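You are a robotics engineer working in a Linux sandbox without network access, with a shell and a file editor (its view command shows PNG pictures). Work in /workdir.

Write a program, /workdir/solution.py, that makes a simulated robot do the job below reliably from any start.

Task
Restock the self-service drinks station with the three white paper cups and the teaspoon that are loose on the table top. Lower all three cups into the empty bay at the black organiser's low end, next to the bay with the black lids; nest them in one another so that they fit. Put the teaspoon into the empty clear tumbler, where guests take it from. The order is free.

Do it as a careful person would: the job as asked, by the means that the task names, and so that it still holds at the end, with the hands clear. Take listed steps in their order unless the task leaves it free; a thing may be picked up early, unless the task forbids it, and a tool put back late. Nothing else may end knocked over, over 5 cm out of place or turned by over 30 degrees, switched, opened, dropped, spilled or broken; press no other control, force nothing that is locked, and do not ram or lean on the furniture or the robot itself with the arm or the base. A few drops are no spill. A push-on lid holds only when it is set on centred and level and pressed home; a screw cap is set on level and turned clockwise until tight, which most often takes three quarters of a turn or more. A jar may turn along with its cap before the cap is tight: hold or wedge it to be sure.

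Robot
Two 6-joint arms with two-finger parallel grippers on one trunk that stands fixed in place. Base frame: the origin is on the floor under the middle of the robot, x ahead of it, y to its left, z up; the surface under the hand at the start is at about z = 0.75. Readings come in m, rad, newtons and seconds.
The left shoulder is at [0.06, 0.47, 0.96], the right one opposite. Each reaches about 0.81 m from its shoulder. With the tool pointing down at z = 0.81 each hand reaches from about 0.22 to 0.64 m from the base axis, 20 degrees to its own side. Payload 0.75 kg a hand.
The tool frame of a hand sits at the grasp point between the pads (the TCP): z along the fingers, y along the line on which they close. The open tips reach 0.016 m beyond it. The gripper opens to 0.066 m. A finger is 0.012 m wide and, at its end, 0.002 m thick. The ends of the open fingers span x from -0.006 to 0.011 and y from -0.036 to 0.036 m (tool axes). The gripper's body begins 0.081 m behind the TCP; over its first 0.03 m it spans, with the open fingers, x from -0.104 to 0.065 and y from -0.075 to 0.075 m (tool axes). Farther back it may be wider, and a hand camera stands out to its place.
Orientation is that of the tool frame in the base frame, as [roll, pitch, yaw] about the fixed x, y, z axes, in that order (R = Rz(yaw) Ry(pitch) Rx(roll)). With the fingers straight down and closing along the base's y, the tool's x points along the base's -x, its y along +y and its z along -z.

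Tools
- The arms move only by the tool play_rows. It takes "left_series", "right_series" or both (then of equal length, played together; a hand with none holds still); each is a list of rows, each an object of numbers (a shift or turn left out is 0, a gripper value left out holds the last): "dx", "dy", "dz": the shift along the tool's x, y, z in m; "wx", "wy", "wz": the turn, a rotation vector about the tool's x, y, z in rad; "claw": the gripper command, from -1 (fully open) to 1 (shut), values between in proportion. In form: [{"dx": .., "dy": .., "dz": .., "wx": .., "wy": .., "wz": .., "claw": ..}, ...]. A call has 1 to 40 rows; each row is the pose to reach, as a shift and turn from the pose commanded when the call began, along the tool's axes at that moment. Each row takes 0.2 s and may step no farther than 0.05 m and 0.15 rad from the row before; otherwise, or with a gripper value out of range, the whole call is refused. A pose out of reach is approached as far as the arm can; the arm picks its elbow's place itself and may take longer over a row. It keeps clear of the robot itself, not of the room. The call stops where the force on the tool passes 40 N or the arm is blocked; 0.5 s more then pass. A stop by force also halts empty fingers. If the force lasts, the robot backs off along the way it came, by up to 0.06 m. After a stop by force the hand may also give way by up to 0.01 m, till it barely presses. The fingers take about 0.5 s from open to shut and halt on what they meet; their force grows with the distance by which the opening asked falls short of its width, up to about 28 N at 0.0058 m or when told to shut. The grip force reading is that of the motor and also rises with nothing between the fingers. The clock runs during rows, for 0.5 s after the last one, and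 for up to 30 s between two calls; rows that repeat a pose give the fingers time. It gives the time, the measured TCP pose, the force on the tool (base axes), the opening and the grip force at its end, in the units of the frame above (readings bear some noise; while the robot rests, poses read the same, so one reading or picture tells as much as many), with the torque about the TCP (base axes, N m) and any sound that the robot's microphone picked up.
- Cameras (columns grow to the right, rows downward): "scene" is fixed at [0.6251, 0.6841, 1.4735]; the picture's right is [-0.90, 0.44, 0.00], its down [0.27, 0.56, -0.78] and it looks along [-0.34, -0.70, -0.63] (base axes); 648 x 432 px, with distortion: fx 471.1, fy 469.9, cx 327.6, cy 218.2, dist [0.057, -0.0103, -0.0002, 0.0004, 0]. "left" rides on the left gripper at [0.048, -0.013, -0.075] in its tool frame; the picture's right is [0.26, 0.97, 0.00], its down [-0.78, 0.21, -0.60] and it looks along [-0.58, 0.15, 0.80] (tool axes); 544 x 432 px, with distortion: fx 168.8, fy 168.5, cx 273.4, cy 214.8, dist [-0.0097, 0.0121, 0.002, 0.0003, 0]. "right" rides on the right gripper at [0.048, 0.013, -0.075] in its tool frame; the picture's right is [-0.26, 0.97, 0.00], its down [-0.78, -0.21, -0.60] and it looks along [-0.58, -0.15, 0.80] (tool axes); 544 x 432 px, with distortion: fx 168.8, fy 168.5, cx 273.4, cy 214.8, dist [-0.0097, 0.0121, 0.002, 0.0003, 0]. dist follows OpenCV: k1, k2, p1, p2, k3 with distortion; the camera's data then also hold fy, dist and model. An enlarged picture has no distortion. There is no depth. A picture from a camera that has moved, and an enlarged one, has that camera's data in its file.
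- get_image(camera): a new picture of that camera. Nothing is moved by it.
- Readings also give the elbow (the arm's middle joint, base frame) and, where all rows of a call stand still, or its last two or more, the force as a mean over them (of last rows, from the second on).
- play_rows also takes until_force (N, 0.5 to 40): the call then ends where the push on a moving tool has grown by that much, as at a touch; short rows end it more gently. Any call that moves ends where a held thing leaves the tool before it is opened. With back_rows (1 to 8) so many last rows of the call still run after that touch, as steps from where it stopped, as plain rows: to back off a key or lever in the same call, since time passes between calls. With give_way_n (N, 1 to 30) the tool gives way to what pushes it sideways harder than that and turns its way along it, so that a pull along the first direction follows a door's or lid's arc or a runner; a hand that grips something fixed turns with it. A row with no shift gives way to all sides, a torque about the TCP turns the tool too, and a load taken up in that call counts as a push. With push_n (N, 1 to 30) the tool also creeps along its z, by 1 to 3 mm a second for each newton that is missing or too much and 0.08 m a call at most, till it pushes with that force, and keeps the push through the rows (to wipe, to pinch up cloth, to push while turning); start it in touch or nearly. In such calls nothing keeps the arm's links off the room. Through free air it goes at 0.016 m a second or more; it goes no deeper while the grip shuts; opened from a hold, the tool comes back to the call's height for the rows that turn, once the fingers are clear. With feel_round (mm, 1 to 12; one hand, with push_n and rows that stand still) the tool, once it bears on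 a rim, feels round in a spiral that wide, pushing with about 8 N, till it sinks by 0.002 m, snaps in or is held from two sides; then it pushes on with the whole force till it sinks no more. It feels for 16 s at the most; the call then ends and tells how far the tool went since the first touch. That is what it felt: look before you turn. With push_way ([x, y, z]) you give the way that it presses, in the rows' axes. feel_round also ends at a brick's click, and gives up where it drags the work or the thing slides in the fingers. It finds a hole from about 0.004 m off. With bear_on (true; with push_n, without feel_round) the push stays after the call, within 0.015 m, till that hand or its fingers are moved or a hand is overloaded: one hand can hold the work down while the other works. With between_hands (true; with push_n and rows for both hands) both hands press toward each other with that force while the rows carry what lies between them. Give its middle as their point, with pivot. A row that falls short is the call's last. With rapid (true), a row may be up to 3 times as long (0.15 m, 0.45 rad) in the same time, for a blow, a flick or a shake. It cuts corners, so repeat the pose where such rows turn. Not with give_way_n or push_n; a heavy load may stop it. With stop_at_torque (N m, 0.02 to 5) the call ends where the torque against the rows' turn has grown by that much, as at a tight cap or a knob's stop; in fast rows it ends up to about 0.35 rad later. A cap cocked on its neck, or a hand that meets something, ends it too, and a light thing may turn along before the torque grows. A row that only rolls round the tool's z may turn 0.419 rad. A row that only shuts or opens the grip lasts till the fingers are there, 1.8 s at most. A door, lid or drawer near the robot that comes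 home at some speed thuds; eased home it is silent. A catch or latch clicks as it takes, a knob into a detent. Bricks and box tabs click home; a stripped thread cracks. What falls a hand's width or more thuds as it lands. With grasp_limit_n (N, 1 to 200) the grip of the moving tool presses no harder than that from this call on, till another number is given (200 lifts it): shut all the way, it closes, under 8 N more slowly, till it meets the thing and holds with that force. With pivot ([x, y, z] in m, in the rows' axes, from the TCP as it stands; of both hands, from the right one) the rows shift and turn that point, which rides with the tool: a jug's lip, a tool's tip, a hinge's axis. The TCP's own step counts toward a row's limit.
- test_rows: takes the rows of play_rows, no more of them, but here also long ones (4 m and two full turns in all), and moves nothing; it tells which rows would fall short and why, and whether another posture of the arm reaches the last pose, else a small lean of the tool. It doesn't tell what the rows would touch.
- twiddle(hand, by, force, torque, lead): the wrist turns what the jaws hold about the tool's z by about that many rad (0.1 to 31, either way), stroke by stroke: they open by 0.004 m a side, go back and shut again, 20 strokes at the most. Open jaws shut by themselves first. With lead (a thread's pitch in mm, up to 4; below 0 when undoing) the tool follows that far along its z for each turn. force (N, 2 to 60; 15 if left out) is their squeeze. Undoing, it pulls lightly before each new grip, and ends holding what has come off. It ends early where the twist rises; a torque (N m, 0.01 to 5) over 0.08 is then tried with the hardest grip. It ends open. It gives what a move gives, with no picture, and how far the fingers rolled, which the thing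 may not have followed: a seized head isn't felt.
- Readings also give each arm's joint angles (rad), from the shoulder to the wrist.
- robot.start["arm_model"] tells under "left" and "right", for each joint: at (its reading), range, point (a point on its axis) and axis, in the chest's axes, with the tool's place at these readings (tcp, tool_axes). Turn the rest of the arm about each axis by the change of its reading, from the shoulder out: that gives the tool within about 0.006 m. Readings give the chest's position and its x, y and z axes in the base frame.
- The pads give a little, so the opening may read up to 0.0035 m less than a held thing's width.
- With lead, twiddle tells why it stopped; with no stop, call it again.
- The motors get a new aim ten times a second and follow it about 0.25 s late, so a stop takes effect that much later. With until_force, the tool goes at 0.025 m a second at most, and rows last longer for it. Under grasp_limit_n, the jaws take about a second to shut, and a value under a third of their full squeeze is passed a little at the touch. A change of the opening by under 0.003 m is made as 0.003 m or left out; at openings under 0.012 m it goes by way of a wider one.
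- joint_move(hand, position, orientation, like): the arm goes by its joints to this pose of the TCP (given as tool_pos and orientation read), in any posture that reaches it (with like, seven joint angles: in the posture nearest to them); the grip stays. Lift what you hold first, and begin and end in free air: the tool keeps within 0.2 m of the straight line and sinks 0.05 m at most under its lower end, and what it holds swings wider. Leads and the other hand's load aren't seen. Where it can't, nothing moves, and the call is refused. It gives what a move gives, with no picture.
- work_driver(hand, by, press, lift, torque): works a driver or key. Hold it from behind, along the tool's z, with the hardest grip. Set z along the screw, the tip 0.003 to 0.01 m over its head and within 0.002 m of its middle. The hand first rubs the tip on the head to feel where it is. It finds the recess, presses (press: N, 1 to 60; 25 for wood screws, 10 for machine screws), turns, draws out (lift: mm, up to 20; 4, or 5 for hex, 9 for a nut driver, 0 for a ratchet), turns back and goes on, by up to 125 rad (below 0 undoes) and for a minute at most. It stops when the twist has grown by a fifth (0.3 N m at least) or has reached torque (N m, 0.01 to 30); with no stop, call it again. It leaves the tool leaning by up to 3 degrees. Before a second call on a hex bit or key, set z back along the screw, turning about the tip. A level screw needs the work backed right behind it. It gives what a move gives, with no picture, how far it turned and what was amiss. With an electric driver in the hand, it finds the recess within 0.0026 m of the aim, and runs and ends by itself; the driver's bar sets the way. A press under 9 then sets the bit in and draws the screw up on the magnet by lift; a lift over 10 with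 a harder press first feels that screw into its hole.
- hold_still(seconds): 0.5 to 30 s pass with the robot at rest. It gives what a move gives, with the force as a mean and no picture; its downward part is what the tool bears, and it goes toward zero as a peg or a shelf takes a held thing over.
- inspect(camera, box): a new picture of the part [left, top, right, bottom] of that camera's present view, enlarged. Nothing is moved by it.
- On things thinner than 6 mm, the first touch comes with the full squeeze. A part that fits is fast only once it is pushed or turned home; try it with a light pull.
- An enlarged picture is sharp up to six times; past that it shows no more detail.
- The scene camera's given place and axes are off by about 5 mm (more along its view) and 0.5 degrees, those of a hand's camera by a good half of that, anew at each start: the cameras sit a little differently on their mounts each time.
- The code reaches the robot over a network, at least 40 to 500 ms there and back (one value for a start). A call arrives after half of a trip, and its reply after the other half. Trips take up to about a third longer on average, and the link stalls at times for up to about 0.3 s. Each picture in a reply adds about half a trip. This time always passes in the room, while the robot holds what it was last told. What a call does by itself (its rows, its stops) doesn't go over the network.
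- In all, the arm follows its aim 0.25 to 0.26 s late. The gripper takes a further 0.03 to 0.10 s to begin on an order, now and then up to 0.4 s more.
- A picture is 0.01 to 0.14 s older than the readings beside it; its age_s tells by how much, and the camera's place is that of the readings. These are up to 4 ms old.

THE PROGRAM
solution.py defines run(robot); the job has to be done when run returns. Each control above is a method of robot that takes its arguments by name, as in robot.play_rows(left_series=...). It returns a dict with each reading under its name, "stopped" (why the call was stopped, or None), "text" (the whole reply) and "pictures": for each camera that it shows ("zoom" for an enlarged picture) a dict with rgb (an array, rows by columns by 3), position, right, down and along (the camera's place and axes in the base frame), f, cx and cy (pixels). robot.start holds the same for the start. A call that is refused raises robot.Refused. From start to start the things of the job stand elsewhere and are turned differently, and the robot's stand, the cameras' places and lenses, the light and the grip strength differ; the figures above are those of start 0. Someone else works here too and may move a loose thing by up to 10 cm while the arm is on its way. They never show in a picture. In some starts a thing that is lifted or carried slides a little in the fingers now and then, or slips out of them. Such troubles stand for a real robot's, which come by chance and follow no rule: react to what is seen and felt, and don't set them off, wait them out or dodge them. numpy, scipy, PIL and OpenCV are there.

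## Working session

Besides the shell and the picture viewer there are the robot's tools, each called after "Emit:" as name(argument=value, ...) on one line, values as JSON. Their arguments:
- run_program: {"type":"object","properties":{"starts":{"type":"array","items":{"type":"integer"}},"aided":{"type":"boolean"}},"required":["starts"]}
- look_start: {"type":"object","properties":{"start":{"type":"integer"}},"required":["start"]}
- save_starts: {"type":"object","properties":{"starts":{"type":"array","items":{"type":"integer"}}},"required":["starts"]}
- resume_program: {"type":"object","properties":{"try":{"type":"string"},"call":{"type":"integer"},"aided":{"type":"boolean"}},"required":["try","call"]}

Start 0 reads:
t: 0.0
left_tool_pos: [0.3016, 0.1856, 1.1232]
left_orientation: [3.133, -0.009, 3.14]
left_ft_force: [0.3, 1.0, 0.4]
left_torque: [0.02, 0.0, -0.04]
left_width: 0.0659
left_grasp_force: 0.0
left_joint angles: [0.866, 0.079, 0.0, 1.262, 0.002, 1.813, 0.864]
left_elbow: [0.1137, 0.407, 1.254]
right_tool_pos: [0.2832, -0.0635, 1.0702]
right_orientation: [-3.13, -0.005, 3.14]
right_ft_force: [-0.8, 0.0, 0.0]
right_torque: [-0.02, 0.01, 0.0]
right_width: 0.0659
right_grasp_force: 0.1
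right_joint angles: [1.07, 0.401, 0.0, 0.977, 0.0, 1.777, 1.07]
right_elbow: [0.1429, -0.3191, 1.2128]
chest position: [0.0001, 0.0, 0.9599]
chest axes: [[1.0, -0.0002, 0.0], [0.0002, 1.0, 0.0], [0.0, 0.0, 1.0]]
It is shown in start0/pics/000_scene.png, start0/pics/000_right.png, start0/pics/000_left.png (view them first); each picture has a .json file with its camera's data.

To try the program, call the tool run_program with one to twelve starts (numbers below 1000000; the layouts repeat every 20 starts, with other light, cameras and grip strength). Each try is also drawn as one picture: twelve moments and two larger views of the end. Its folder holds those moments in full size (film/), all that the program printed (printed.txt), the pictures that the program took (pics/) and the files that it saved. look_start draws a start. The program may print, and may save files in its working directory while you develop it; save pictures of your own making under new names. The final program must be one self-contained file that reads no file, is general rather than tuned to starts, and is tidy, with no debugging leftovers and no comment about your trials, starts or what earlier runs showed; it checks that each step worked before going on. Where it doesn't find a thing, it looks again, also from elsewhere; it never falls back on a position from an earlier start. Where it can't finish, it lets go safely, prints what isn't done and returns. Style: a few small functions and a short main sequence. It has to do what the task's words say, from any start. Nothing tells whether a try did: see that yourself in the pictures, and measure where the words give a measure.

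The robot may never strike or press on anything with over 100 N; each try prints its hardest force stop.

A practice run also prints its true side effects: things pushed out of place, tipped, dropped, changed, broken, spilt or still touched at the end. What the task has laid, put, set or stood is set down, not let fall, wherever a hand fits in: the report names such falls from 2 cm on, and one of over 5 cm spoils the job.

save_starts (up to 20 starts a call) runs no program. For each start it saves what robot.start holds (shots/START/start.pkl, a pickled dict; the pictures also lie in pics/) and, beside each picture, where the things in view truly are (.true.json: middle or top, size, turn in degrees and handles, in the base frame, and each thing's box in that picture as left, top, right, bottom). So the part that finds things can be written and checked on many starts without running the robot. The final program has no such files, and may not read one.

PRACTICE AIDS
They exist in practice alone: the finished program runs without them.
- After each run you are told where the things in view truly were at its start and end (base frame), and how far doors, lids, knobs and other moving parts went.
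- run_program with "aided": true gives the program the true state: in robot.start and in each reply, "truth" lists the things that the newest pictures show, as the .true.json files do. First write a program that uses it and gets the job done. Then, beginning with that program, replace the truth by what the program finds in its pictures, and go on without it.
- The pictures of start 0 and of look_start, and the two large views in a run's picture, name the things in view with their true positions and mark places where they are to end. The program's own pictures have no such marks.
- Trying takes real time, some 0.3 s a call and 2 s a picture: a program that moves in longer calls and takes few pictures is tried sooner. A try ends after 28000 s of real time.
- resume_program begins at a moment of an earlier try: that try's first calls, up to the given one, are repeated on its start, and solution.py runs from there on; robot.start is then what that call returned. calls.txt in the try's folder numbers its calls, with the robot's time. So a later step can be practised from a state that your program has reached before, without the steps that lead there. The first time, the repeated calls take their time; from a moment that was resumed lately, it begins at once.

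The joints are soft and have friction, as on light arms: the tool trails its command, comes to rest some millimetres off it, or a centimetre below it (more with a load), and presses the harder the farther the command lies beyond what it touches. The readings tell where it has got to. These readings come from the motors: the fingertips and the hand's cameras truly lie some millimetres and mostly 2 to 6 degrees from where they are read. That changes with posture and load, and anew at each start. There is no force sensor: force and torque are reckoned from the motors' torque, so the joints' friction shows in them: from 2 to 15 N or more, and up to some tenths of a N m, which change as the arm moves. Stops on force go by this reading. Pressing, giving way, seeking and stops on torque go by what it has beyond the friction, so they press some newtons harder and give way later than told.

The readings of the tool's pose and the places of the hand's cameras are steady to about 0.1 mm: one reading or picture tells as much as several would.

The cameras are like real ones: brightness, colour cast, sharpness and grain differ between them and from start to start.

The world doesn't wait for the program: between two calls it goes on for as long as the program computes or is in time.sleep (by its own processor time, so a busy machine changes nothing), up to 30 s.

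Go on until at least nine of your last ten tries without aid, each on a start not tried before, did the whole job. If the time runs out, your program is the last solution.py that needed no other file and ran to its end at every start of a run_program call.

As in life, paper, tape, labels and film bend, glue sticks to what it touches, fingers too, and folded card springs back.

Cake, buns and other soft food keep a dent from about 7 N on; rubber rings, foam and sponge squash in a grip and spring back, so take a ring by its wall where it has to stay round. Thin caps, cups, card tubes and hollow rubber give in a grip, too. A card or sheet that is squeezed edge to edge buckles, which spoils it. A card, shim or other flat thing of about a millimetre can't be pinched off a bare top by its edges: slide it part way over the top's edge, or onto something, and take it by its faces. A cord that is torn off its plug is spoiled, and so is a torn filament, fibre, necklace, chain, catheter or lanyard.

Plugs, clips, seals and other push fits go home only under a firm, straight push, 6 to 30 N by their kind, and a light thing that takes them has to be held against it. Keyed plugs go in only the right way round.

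```bash
cd /workdir; ls -laR . | head -50; for f in start0/pics/*.json; do echo $f; cat $f; echo; done; nproc; free -g; python3 -V; pip list 2>/dev/null
```

```text
.:
total 16
drwxr-xr-x  4 agent agent 4096 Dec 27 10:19 .
drwxr-xr-x 22 root  root  4096 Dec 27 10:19 ..
drwxr-xr-x  2 agent agent 4096 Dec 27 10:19 pics
drwxr-xr-x  3 agent agent 4096 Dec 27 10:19 start0

./pics:
total 8
drwxr-xr-x 2 agent agent 4096 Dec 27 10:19 .
drwxr-xr-x 4 agent agent 4096 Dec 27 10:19 ..

./start0:
total 12
drwxr-xr-x 3 agent agent 4096 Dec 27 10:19 .
drwxr-xr-x 4 agent agent 4096 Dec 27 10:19 ..
drwxr-xr-x 2 agent agent 4096 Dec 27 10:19 pics

./start0/pics:
total 1056
drwxr-xr-x 2 agent agent   4096 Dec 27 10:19 .
drwxr-xr-x 3 agent agent   4096 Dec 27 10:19 ..
-rw-r--r-- 1 agent agent    275 Jan  1  1970 000_left.json
-rw-r--r-- 1 agent agent 320232 Jan  1  1970 000_left.png
-rw-r--r-- 1 agent agent    278 Jan  1  1970 000_right.json
-rw-r--r-- 1 agent agent 301441 Jan  1  1970 000_right.png
-rw-r--r-- 1 agent agent    275 Jan  1  1970 000_scene.json
-rw-r--r-- 1 agent agent 433299 Jan  1  1970 000_scene.png
start0/pics/000_left.json
{"position": [0.2533, 0.1724, 1.1989], "right": [-0.2551, 0.9668, 0.0101], "down": [0.7812, 0.1999, 0.5915], "along": [0.5699, 0.1588, -0.8062], "f": 168.8, "cx": 273.4, "cy": 214.8, "fy": 168.5, "dist": [-0.0097, 0.0121, 0.002, 0.0003, 0], "model": "radial", "age_s": 0.036}
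start0/pics/000_right.json
{"position": [0.2341, -0.0496, 1.1453], "right": [0.2569, 0.9663, -0.0131], "down": [0.7793, -0.1991, 0.5941], "along": [0.5715, -0.1629, -0.8043], "f": 168.8, "cx": 273.4, "cy": 214.8, "fy": 168.5, "dist": [-0.0097, 0.0121, 0.002, 0.0003, 0], "model": "radial", "age_s": 0.033}
start0/pics/000_scene.json
{"position": [0.6251, 0.6841, 1.4735], "right": [-0.899, 0.4379, 0.0], "down": [0.2748, 0.5643, -0.7785], "along": [-0.3409, -0.6999, -0.6277], "f": 471.1, "cx": 327.6, "cy": 218.2, "fy": 469.9, "dist": [0.057, -0.0103, -0.0002, 0.0004, 0], "model": "radial", "age_s": 0.047}
2
               total        used        free      shared  buff/cache   available
Mem:               3           0           3           0           0           3
Swap:              0           0           0
Python 3.13.15
```

View /workdir/start0/pics/000_scene.png

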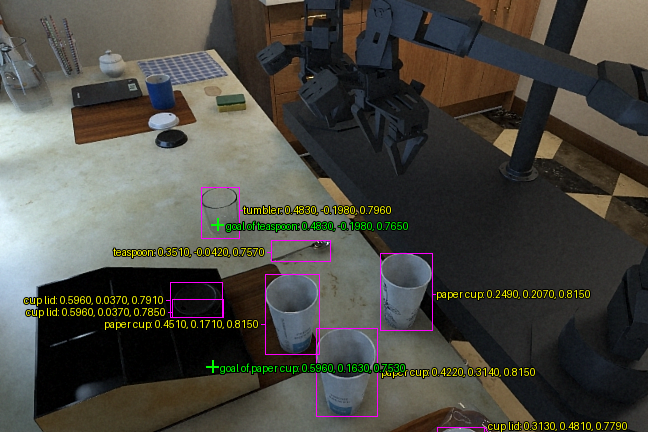

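View /workdir/start0/pics/000_right.png

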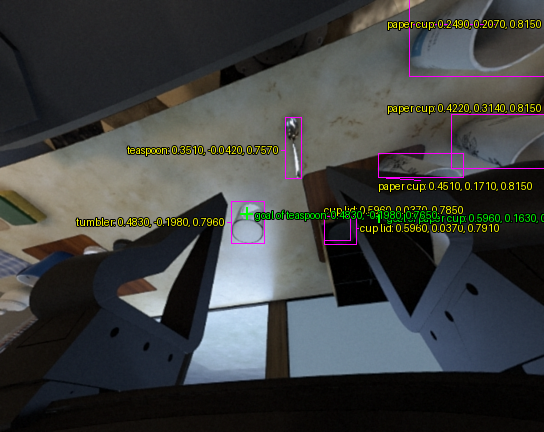

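View /workdir/start0/pics/000_left.png

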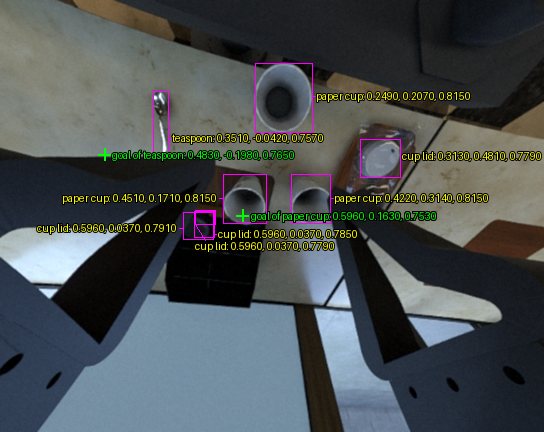

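Emit:
save_starts(starts=[0,1,2,3,4,5,6,7,8,9,10,11,12,13,14,15,16,17,18,19])

```text
shots/0: start.pkl, pics/000_scene.true.json, pics/000_right.true.json, pics/000_left.true.json
shots/1: start.pkl, pics/000_scene.true.json, pics/000_right.true.json, pics/000_left.true.json
shots/2: start.pkl, pics/000_scene.true.json, pics/000_right.true.json, pics/000_left.true.json
shots/3: start.pkl, pics/000_scene.true.json, pics/000_right.true.json, pics/000_left.true.json
shots/4: start.pkl, pics/000_scene.true.json, pics/000_right.true.json, pics/000_left.true.json
shots/5: start.pkl, pics/000_scene.true.json, pics/000_right.true.json, pics/000_left.true.json
shots/6: start.pkl, pics/000_scene.true.json, pics/000_right.true.json, pics/000_left.true.json
shots/7: start.pkl, pics/000_scene.true.json, pics/000_right.true.json, pics/000_left.true.json
shots/8: start.pkl, pics/000_scene.true.json, pics/000_right.true.json, pics/000_left.true.json
shots/9: start.pkl, pics/000_scene.true.json, pics/000_right.true.json, pics/000_left.true.json
shots/10: start.pkl, pics/000_scene.true.json, pics/000_right.true.json, pics/000_left.true.json
shots/11: start.pkl, pics/000_scene.true.json, pics/000_right.true.json, pics/000_left.true.json
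shots/12: start.pkl, pics/000_scene.true.json, pics/000_right.true.json, pics/000_left.true.json
shots/13: start.pkl, pics/000_scene.true.json, pics/000_right.true.json, pics/000_left.true.json
shots/14: start.pkl, pics/000_scene.true.json, pics/000_right.true.json, pics/000_left.true.json
shots/15: start.pkl, pics/000_scene.true.json, pics/000_right.true.json, pics/000_left.true.json
shots/16: start.pkl, pics/000_scene.true.json, pics/000_right.true.json, pics/000_left.true.json
shots/17: start.pkl, pics/000_scene.true.json, pics/000_right.true.json, pics/000_left.true.json
shots/18: start.pkl, pics/000_scene.true.json, pics/000_right.true.json, pics/000_left.true.json
shots/19: start.pkl, pics/000_scene.true.json, pics/000_right.true.json, pics/000_left.true.json
```

```bash
cd /workdir; python3 -c "
import numpy, scipy, cv2, PIL
print(numpy.__version__, scipy.__version__, cv2.__version__, PIL.__version__)"; ls; ls shots shots/0 shots/0/* | head -60; python3 -c "import matplotlib; print(matplotlib.__version__)"; python3 -c "import torch"; python3 -c "import sklearn"; which gcc g++
```

```text
2.3.5 1.16.1 4.12.0 12.3.0
pics
shots
start0
shots/0/start.pkl

shots:
0
1
10
11
12
13
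14
15
16
17
18
19
2
3
4
5
6
7
8
9

shots/0:
pics
start.pkl

shots/0/pics:
000_left.json
000_left.png
000_left.true.json
000_right.json
000_right.png
000_right.true.json
000_scene.json
000_scene.png
000_scene.true.jsonTraceback (most recent call last):
  File "<string>", line 1, in <module>
    import matplotlib; print(matplotlib.__version__)
    ^^^^^^^^^^^^^^^^^
ModuleNotFoundError: No module named 'matplotlib'
Traceback (most recent call last):
  File "<string>", line 1, in <module>
    import torch
ModuleNotFoundError: No module named 'torch'
Traceback (most recent call last):
  File "<string>", line 1, in <module>
    import sklearn
ModuleNotFoundError: No module named 'sklearn'
which: no gcc in (/usr/local/sbin:/usr/local/bin:/usr/sbin:/usr/bin:/sbin:/bin)
which: no g++ in (/usr/local/sbin:/usr/local/bin:/usr/sbin:/usr/bin:/sbin:/bin)
```

```bash
cd /workdir; cat shots/0/pics/000_scene.true.json; echo; cat shots/0/pics/000_left.true.json; echo; python3 -c "
import pickle
d=pickle.load(open('shots/0/start.pkl','rb'))
for k,v in d.items():
    if k=='pictures':
        for c,p in v.items():
            print(c,{kk:(vv.shape if hasattr(vv,'shape') and kk=='rgb' else vv) for kk,vv in p.items()})
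    else: print(k,repr(v))
"
```

```text
{"time_s": 0.0, "things": [{"name": "paper cup", "centre": [0.451, 0.171, 0.815], "size": [0.09, 0.09, 0.13], "yaw": 73.0, "tilt": 0, "foot_top_z": [0.75, 0.88], "box": [265, 274, 319, 354]}, {"name": "front left organiser bay", "top": [0.596, 0.163, 0.753], "size": [0.136, 0.104], "yaw": -90.0}, {"name": "paper cup", "centre": [0.422, 0.314, 0.815], "size": [0.09, 0.09, 0.13], "yaw": 23.0, "tilt": 0, "foot_top_z": [0.75, 0.88], "box": [316, 328, 377, 416]}, {"name": "paper cup", "centre": [0.249, 0.207, 0.815], "size": [0.09, 0.09, 0.13], "yaw": -137.0, "tilt": 0, "foot_top_z": [0.75, 0.88], "box": [380, 253, 432, 330]}, {"name": "teaspoon", "centre": [0.351, -0.042, 0.757], "size": [0.14, 0.029, 0.014], "yaw": 176.0, "tilt": 0, "foot_top_z": [0.75, 0.764], "handles": [[0.37, -0.043, 0.757]], "box": [271, 240, 330, 261]}, {"name": "tumbler", "centre": [0.483, -0.198, 0.796], "size": [0.08, 0.078, 0.092], "yaw": 140.0, "tilt": 0, "foot_top_z": [0.75, 0.842], "box": [201, 187, 239, 238]}, {"name": "cup lid", "centre": [0.596, 0.037, 0.791], "size": [0.095, 0.095, 0.017], "yaw": 120.0, "tilt": 0, "foot_top_z": [0.783, 0.8], "box": [170, 282, 222, 317]}, {"name": "cup lid", "centre": [0.596, 0.037, 0.785], "size": [0.095, 0.095, 0.017], "yaw": 30.0, "tilt": 0, "foot_top_z": [0.777, 0.794], "box": [172, 299, 223, 317]}, {"name": "cup lid", "centre": [0.596, 0.037, 0.779], "size": [0.095, 0.095, 0.017], "yaw": -60.0, "tilt": 0, "foot_top_z": [0.771, 0.788]}, {"name": "cup lid", "centre": [0.313, 0.481, 0.779], "size": [0.095, 0.095, 0.017], "yaw": -115.0, "tilt": 0, "foot_top_z": [0.77, 0.787], "box": [437, 427, 484, 438]}]}
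{"time_s": 0.0, "things": [{"name": "paper cup", "centre": [0.451, 0.171, 0.815], "size": [0.09, 0.09, 0.13], "yaw": 73.0, "tilt": 0, "foot_top_z": [0.75, 0.88], "box": [223, 174, 266, 223]}, {"name": "front left organiser bay", "top": [0.596, 0.163, 0.753], "size": [0.136, 0.104], "yaw": -90.0}, {"name": "paper cup", "centre": [0.422, 0.314, 0.815], "size": [0.09, 0.09, 0.13], "yaw": 23.0, "tilt": 0, "foot_top_z": [0.75, 0.88], "box": [291, 174, 330, 223]}, {"name": "paper cup", "centre": [0.249, 0.207, 0.815], "size": [0.09, 0.09, 0.13], "yaw": -137.0, "tilt": 0, "foot_top_z": [0.75, 0.88], "box": [255, 63, 312, 132]}, {"name": "teaspoon", "centre": [0.351, -0.042, 0.757], "size": [0.14, 0.029, 0.014], "yaw": 176.0, "tilt": 0, "foot_top_z": [0.75, 0.764], "handles": [[0.37, -0.043, 0.757]], "box": [153, 91, 168, 156]}, {"name": "tumbler", "centre": [0.483, -0.198, 0.796], "size": [0.08, 0.078, 0.092], "yaw": 140.0, "tilt": 0, "foot_top_z": [0.75, 0.842]}, {"name": "cup lid", "centre": [0.596, 0.037, 0.791], "size": [0.095, 0.095, 0.017], "yaw": 120.0, "tilt": 0, "foot_top_z": [0.783, 0.8], "box": [183, 212, 213, 239]}, {"name": "cup lid", "centre": [0.596, 0.037, 0.785], "size": [0.095, 0.095, 0.017], "yaw": 30.0, "tilt": 0, "foot_top_z": [0.777, 0.794], "box": [194, 211, 214, 237]}, {"name": "cup lid", "centre": [0.596, 0.037, 0.779], "size": [0.095, 0.095, 0.017], "yaw": -60.0, "tilt": 0, "foot_top_z": [0.771, 0.788], "box": [195, 210, 215, 224]}, {"name": "cup lid", "centre": [0.313, 0.481, 0.779], "size": [0.095, 0.095, 0.017], "yaw": -115.0, "tilt": 0, "foot_top_z": [0.77, 0.787], "box": [360, 139, 400, 177]}]}
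stopped None
text 't: 0.0\nleft_tool_pos: [0.3016, 0.1856, 1.1232]\nleft_orientation: [3.133, -0.009, 3.14]\nleft_ft_force: [0.3, 1.0, 0.4]\nleft_torque: [0.02, 0.0, -0.04]\nleft_width: 0.0659\nleft_grasp_force: 0.0\nleft_joint angles: [0.866, 0.079, 0.0, 1.262, 0.002, 1.813, 0.864]\nleft_elbow: [0.1137, 0.407, 1.254]\nright_tool_pos: [0.2832, -0.0635, 1.0702]\nright_orientation: [-3.13, -0.005, 3.14]\nright_ft_force: [-0.8, 0.0, 0.0]\nright_torque: [-0.02, 0.01, 0.0]\nright_width: 0.0659\nright_grasp_force: 0.1\nright_joint angles: [1.07, 0.401, 0.0, 0.977, 0.0, 1.777, 1.07]\nright_elbow: [0.1429, -0.3191, 1.2128]\nchest position: [0.0001, 0.0, 0.9599]\nchest axes: [[1.0, -0.0002, 0.0], [0.0002, 1.0, 0.0], [0.0, 0.0, 1.0]]'
t 0.0
left_tool_pos [0.3016, 0.1856, 1.1232]
left_orientation [3.133, -0.009, 3.14]
left_ft_force [0.3, 1.0, 0.4]
left_torque [0.02, 0.0, -0.04]
left_width 0.0659
left_grasp_force 0.0
left_joint angles [0.866, 0.079, 0.0, 1.262, 0.002, 1.813, 0.864]
left_elbow [0.1137, 0.407, 1.254]
right_tool_pos [0.2832, -0.0635, 1.0702]
right_orientation [-3.13, -0.005, 3.14]
right_ft_force [-0.8, 0.0, 0.0]
right_torque [-0.02, 0.01, 0.0]
right_width 0.0659
right_grasp_force 0.1
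right_joint angles [1.07, 0.401, 0.0, 0.977, 0.0, 1.777, 1.07]
right_elbow [0.1429, -0.3191, 1.2128]
chest position [0.0001, 0.0, 0.9599]
chest axes [[1.0, -0.0002, 0.0], [0.0002, 1.0, 0.0], [0.0, 0.0, 1.0]]
scene {'position': array([0.6251, 0.6841, 1.4735]), 'right': array([-0.899 ,  0.4379,  0.    ]), 'down': array([ 0.2748,  0.5643, -0.7785]), 'along': array([-0.3409, -0.6999, -0.6277]), 'f': 471.1, 'cx': 327.6, 'cy': 218.2, 'fy': 469.9, 'dist': array([ 0.057 , -0.0103, -0.0002,  0.0004,  0.    ]), 'model': 'radial', 'age_s': 0.047, 'rgb': (432, 648, 3)}
right {'position': array([ 0.2341, -0.0496,  1.1453]), 'right': array([ 0.2569,  0.9663, -0.0131]), 'down': array([ 0.7793, -0.1991,  0.5941]), 'along': array([ 0.5715, -0.1629, -0.8043]), 'f': 168.8, 'cx': 273.4, 'cy': 214.8, 'fy': 168.5, 'dist': array([-0.0097,  0.0121,  0.002 ,  0.0003,  0.    ]), 'model': 'radial', 'age_s': 0.033, 'rgb': (432, 544, 3)}
left {'position': array([0.2533, 0.1724, 1.1989]), 'right': array([-0.2551,  0.9668,  0.0101]), 'down': array([0.7812, 0.1999, 0.5915]), 'along': array([ 0.5699,  0.1588, -0.8062]), 'f': 168.8, 'cx': 273.4, 'cy': 214.8, 'fy': 168.5, 'dist': array([-0.0097,  0.0121,  0.002 ,  0.0003,  0.    ]), 'model': 'radial', 'age_s': 0.036, 'rgb': (432, 544, 3)}
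arm_model {'left': {'at': [0.86533, 0.07924, 0.0, 1.26135, 0.00175, 1.81287, 0.86411], 'range': [[-3.05433, 3.05433], [-1.81514, 1.22173], [0.0, 0.0], [0.03491, 3.10669], [-3.05433, 3.05433], [-1.8326, 2.19911], [-3.05433, 3.05433]], 'point': [[0.06, 0.47, -0.048], [0.06, 0.47, 0.0], [0.06, 0.47, 0.0], [0.1139, 0.4067, 0.2943], [0.2401, 0.2585, 0.34], [0.3032, 0.1844, 0.3628], [0.3023, 0.1852, 0.2581]], 'axis': [[0.0, 0.0, -1.0], [0.7614, 0.6483, 0.0], [0.0, 0.0, 0.0], [0.7614, 0.6483, 0.0], [-0.6312, 0.7413, -0.2282], [0.7616, 0.648, -0.0017], [0.009, -0.0079, 0.9999]], 'slides': [False, False, False, False, False, False, False], 'tcp': [0.3015, 0.1859, 0.1631], 'tool_axes': [[-1.0, 0.001, 0.0082], [0.001, 1.0, 0.0079], [-0.0082, 0.0079, -0.9999]]}, 'right': {'at': [1.06919, 0.40125, 0.0, 0.97808, 0.0, 1.77622, 1.06971], 'range': [[-3.05433, 3.05433], [-1.81514, 1.22173], [0.0, 0.0], [0.03491, 3.10669], [-3.05433, 3.05433], [-1.8326, 2.19911], [-3.05433, 3.05433]], 'point': [[0.06, -0.47, -0.0481], [0.06, -0.47, 0.0], [0.06, -0.47, 0.0], [0.1427, -0.3192, 0.2529], [0.2371, -0.147, 0.291], [0.2843, -0.061, 0.31], [0.2836, -0.0623, 0.2052]], 'axis': [[0.0, 0.0, 1.0], [-0.8768, 0.4809, 0.0], [0.0, 0.0, 0.0], [-0.8768, 0.4809, 0.0], [0.4721, 0.8608, 0.1902], [-0.8768, 0.4809, 0.0], [-0.0067, -0.0123, -0.9999]], 'slides': [False, False, False, False, False, False, False], 'tcp': [0.2831, -0.0634, 0.1103], 'tool_axes': [[-1.0, 0.0014, 0.0059], [0.0013, 0.9999, -0.0123], [-0.0059, -0.0123, -0.9999]]}}
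```

```bash
cd /workdir; mkdir -p tmp; python3 -c "
import cv2, numpy as np
for g in range(4):
    ims=[cv2.imread(f'shots/{i}/pics/000_scene.png') for i in range(g*6,min(20,g*6+6))]
    for k,im in enumerate(ims): cv2.putText(im,str(g*6+k),(5,25),0,0.9,(0,255,255),2)
    while len(ims)<6: ims.append(ims[0]*0)
    cv2.imwrite(f'tmp/m{g}.png',np.vstack([np.hstack(ims[:3]),np.hstack(ims[3:])]))
"
```

```text
(no output)
```

View /workdir/tmp/m0.png

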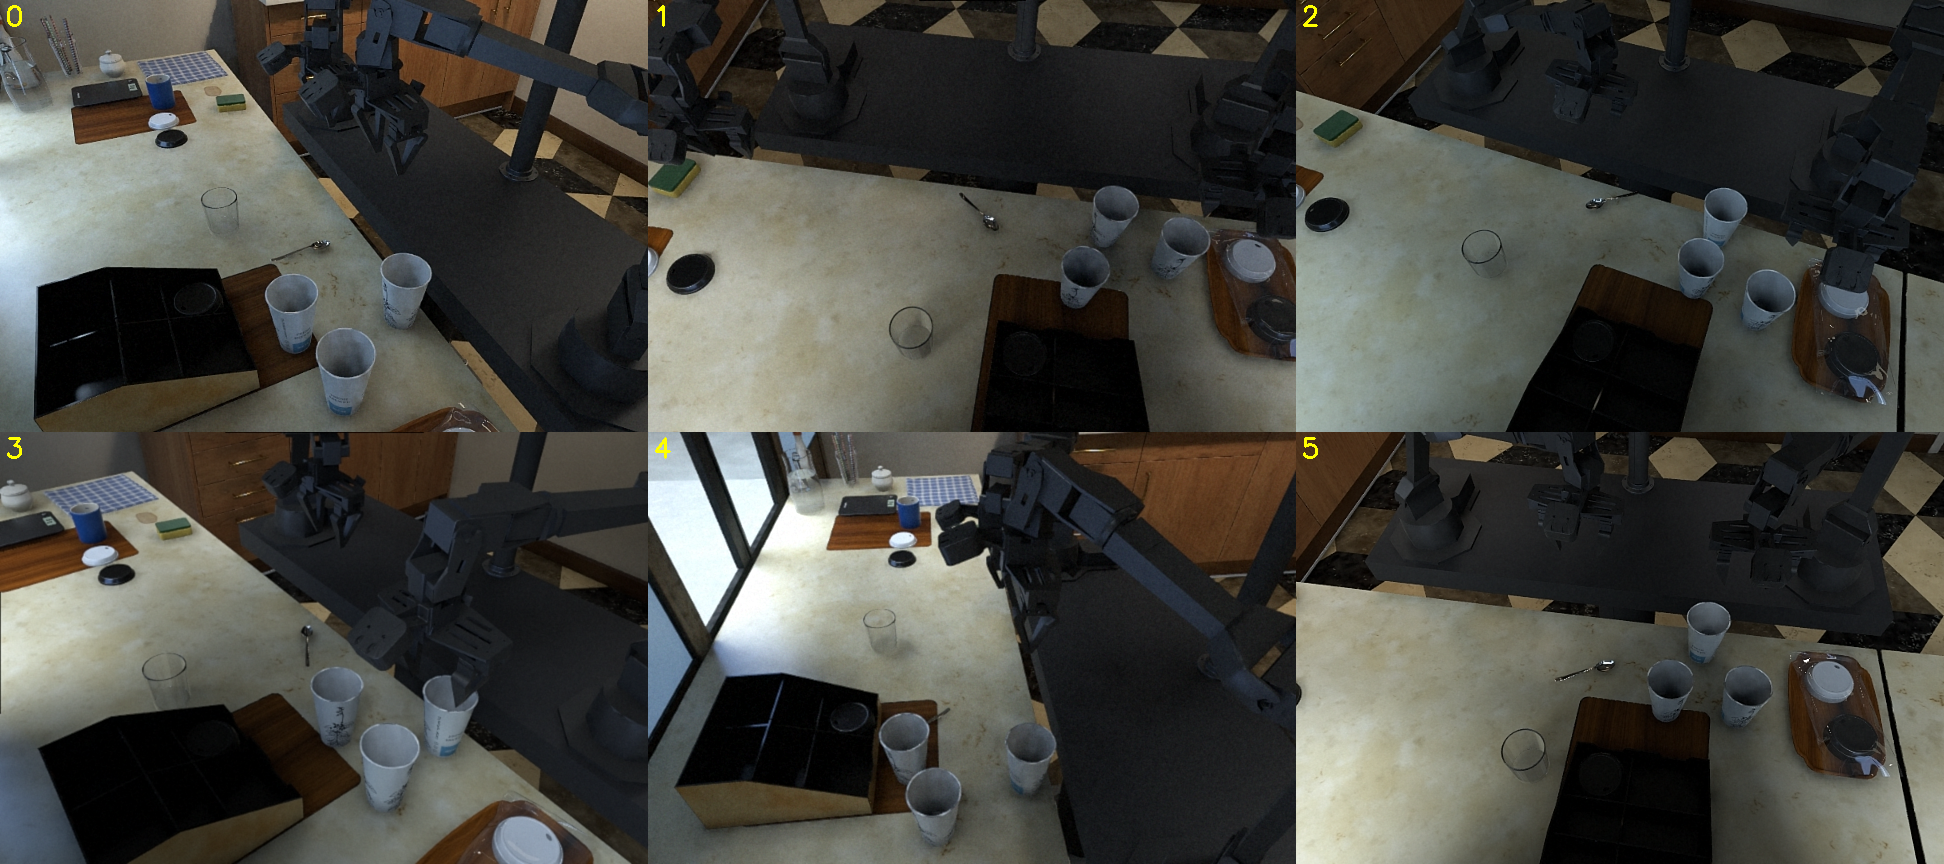

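View /workdir/tmp/m1.png

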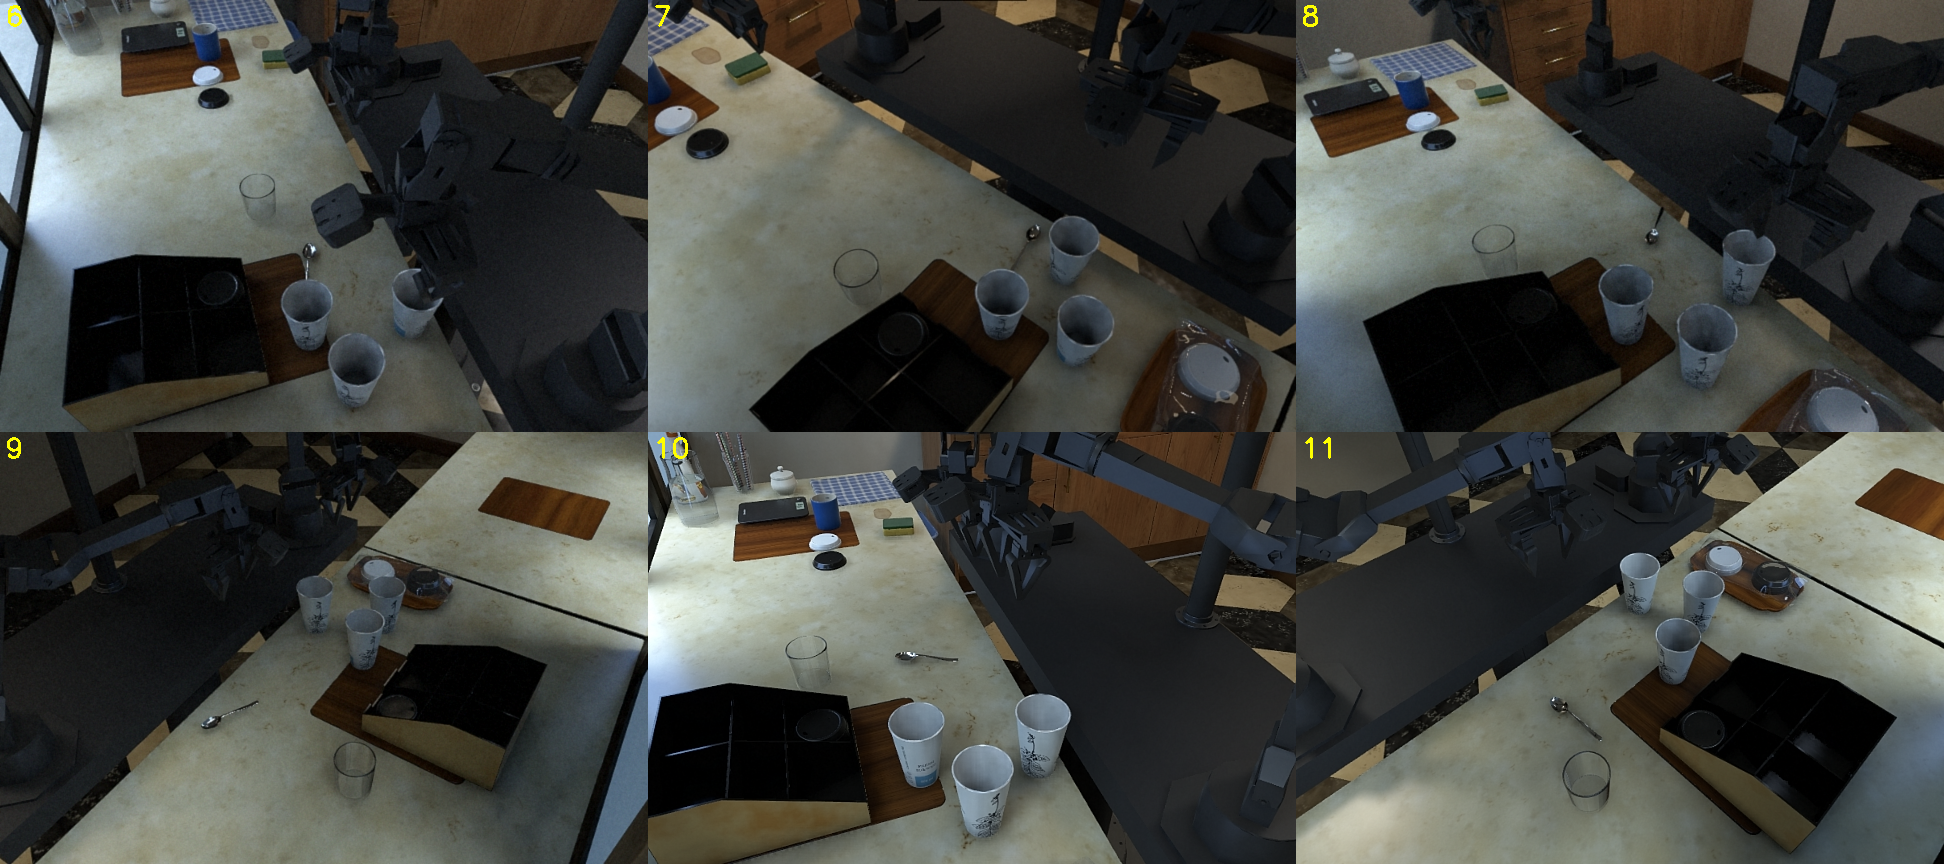

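View /workdir/tmp/m2.png

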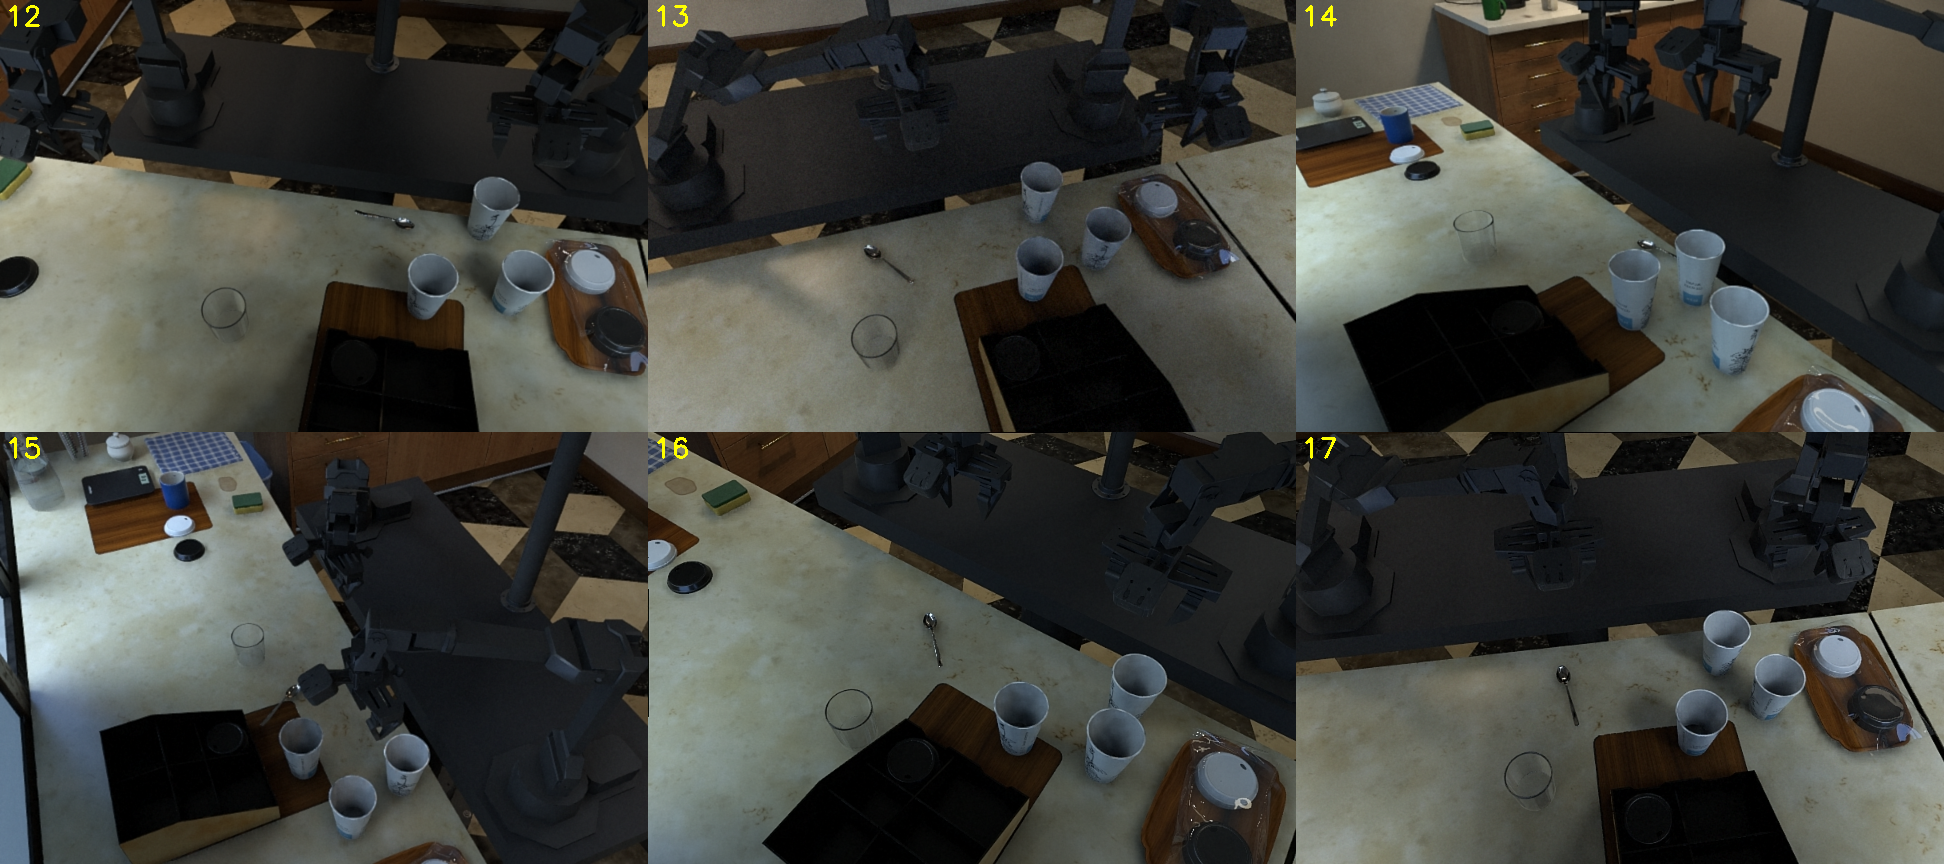

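```bash
cd /workdir; cat > tmp/truth.py <<'E'
import json,pickle,numpy as np
def things(s,root='shots'):
    out=[]
    for c in ('scene','left','right'):
        for t in json.load(open(f'{root}/{s}/pics/000_{c}.true.json'))['things']:
            p=t.get('centre',t.get('top'))
            if not any(o['name']==t['name'] and o.get('centre',o.get('top'))==p for o in out): out.append(t)
    return out
if __name__=='__main__':
  for s in range(20):
    d=pickle.load(open(f'shots/{s}/start.pkl','rb'))
    print('---',s,d['left_tool_pos'],d['right_tool_pos'],d['chest position'],d['pictures']['scene']['position'],d['pictures']['scene']['along'],d['pictures']['scene']['f'])
    o=''
    lid=0
    for t in things(s):
        if t['name']=='cup lid':
            if abs(t['centre'][2]-0.791)>0.003: continue
        o+=f"{t['name'][-8:]} {t.get('centre',t.get('top'))} {t['size'] if t['name'] not in ('cup lid',) else ''} {t['yaw']:.0f}; ".replace('[0.09, 0.09, 0.13]','').replace('[0.14, 0.029, 0.014]','').replace('[0.08, 0.078, 0.092]','').replace('[0.136, 0.104]','')
    print(o)
E
python3 tmp/truth.py
```

```text
--- 0 [0.3016, 0.1856, 1.1232] [0.2832, -0.0635, 1.0702] [0.0001, 0.0, 0.9599] [0.6251 0.6841 1.4735] [-0.3409 -0.6999 -0.6277] 471.1
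aper cup [0.451, 0.171, 0.815]  73; iser bay [0.596, 0.163, 0.753]  -90; aper cup [0.422, 0.314, 0.815]  23; aper cup [0.249, 0.207, 0.815]  -137; teaspoon [0.351, -0.042, 0.757]  176; tumbler [0.483, -0.198, 0.796]  140; cup lid [0.596, 0.037, 0.791]  120; 
--- 1 [0.4209, 0.361, 1.0718] [0.3959, -0.471, 1.0367] [0.0001, -0.0, 0.9599] [0.8936 0.0532 1.6999] [-0.545  -0.0876 -0.8338] 494.0Traceback (most recent call last):
  File "/workdir/tmp/truth.py", line 18, in <module>
    o+=f"{t['name'][-8:]} {t.get('centre',t.get('top'))} {t['size'] if t['name'] not in ('cup lid',) else ''} {t['yaw']:.0f}; ".replace('[0.09, 0.09, 0.13]','').replace('[0.14, 0.029, 0.014]','').replace('[0.08, 0.078, 0.092]','').replace('[0.136, 0.104]','')
                                                          ~^^^^^^^^
KeyError: 'size'
```

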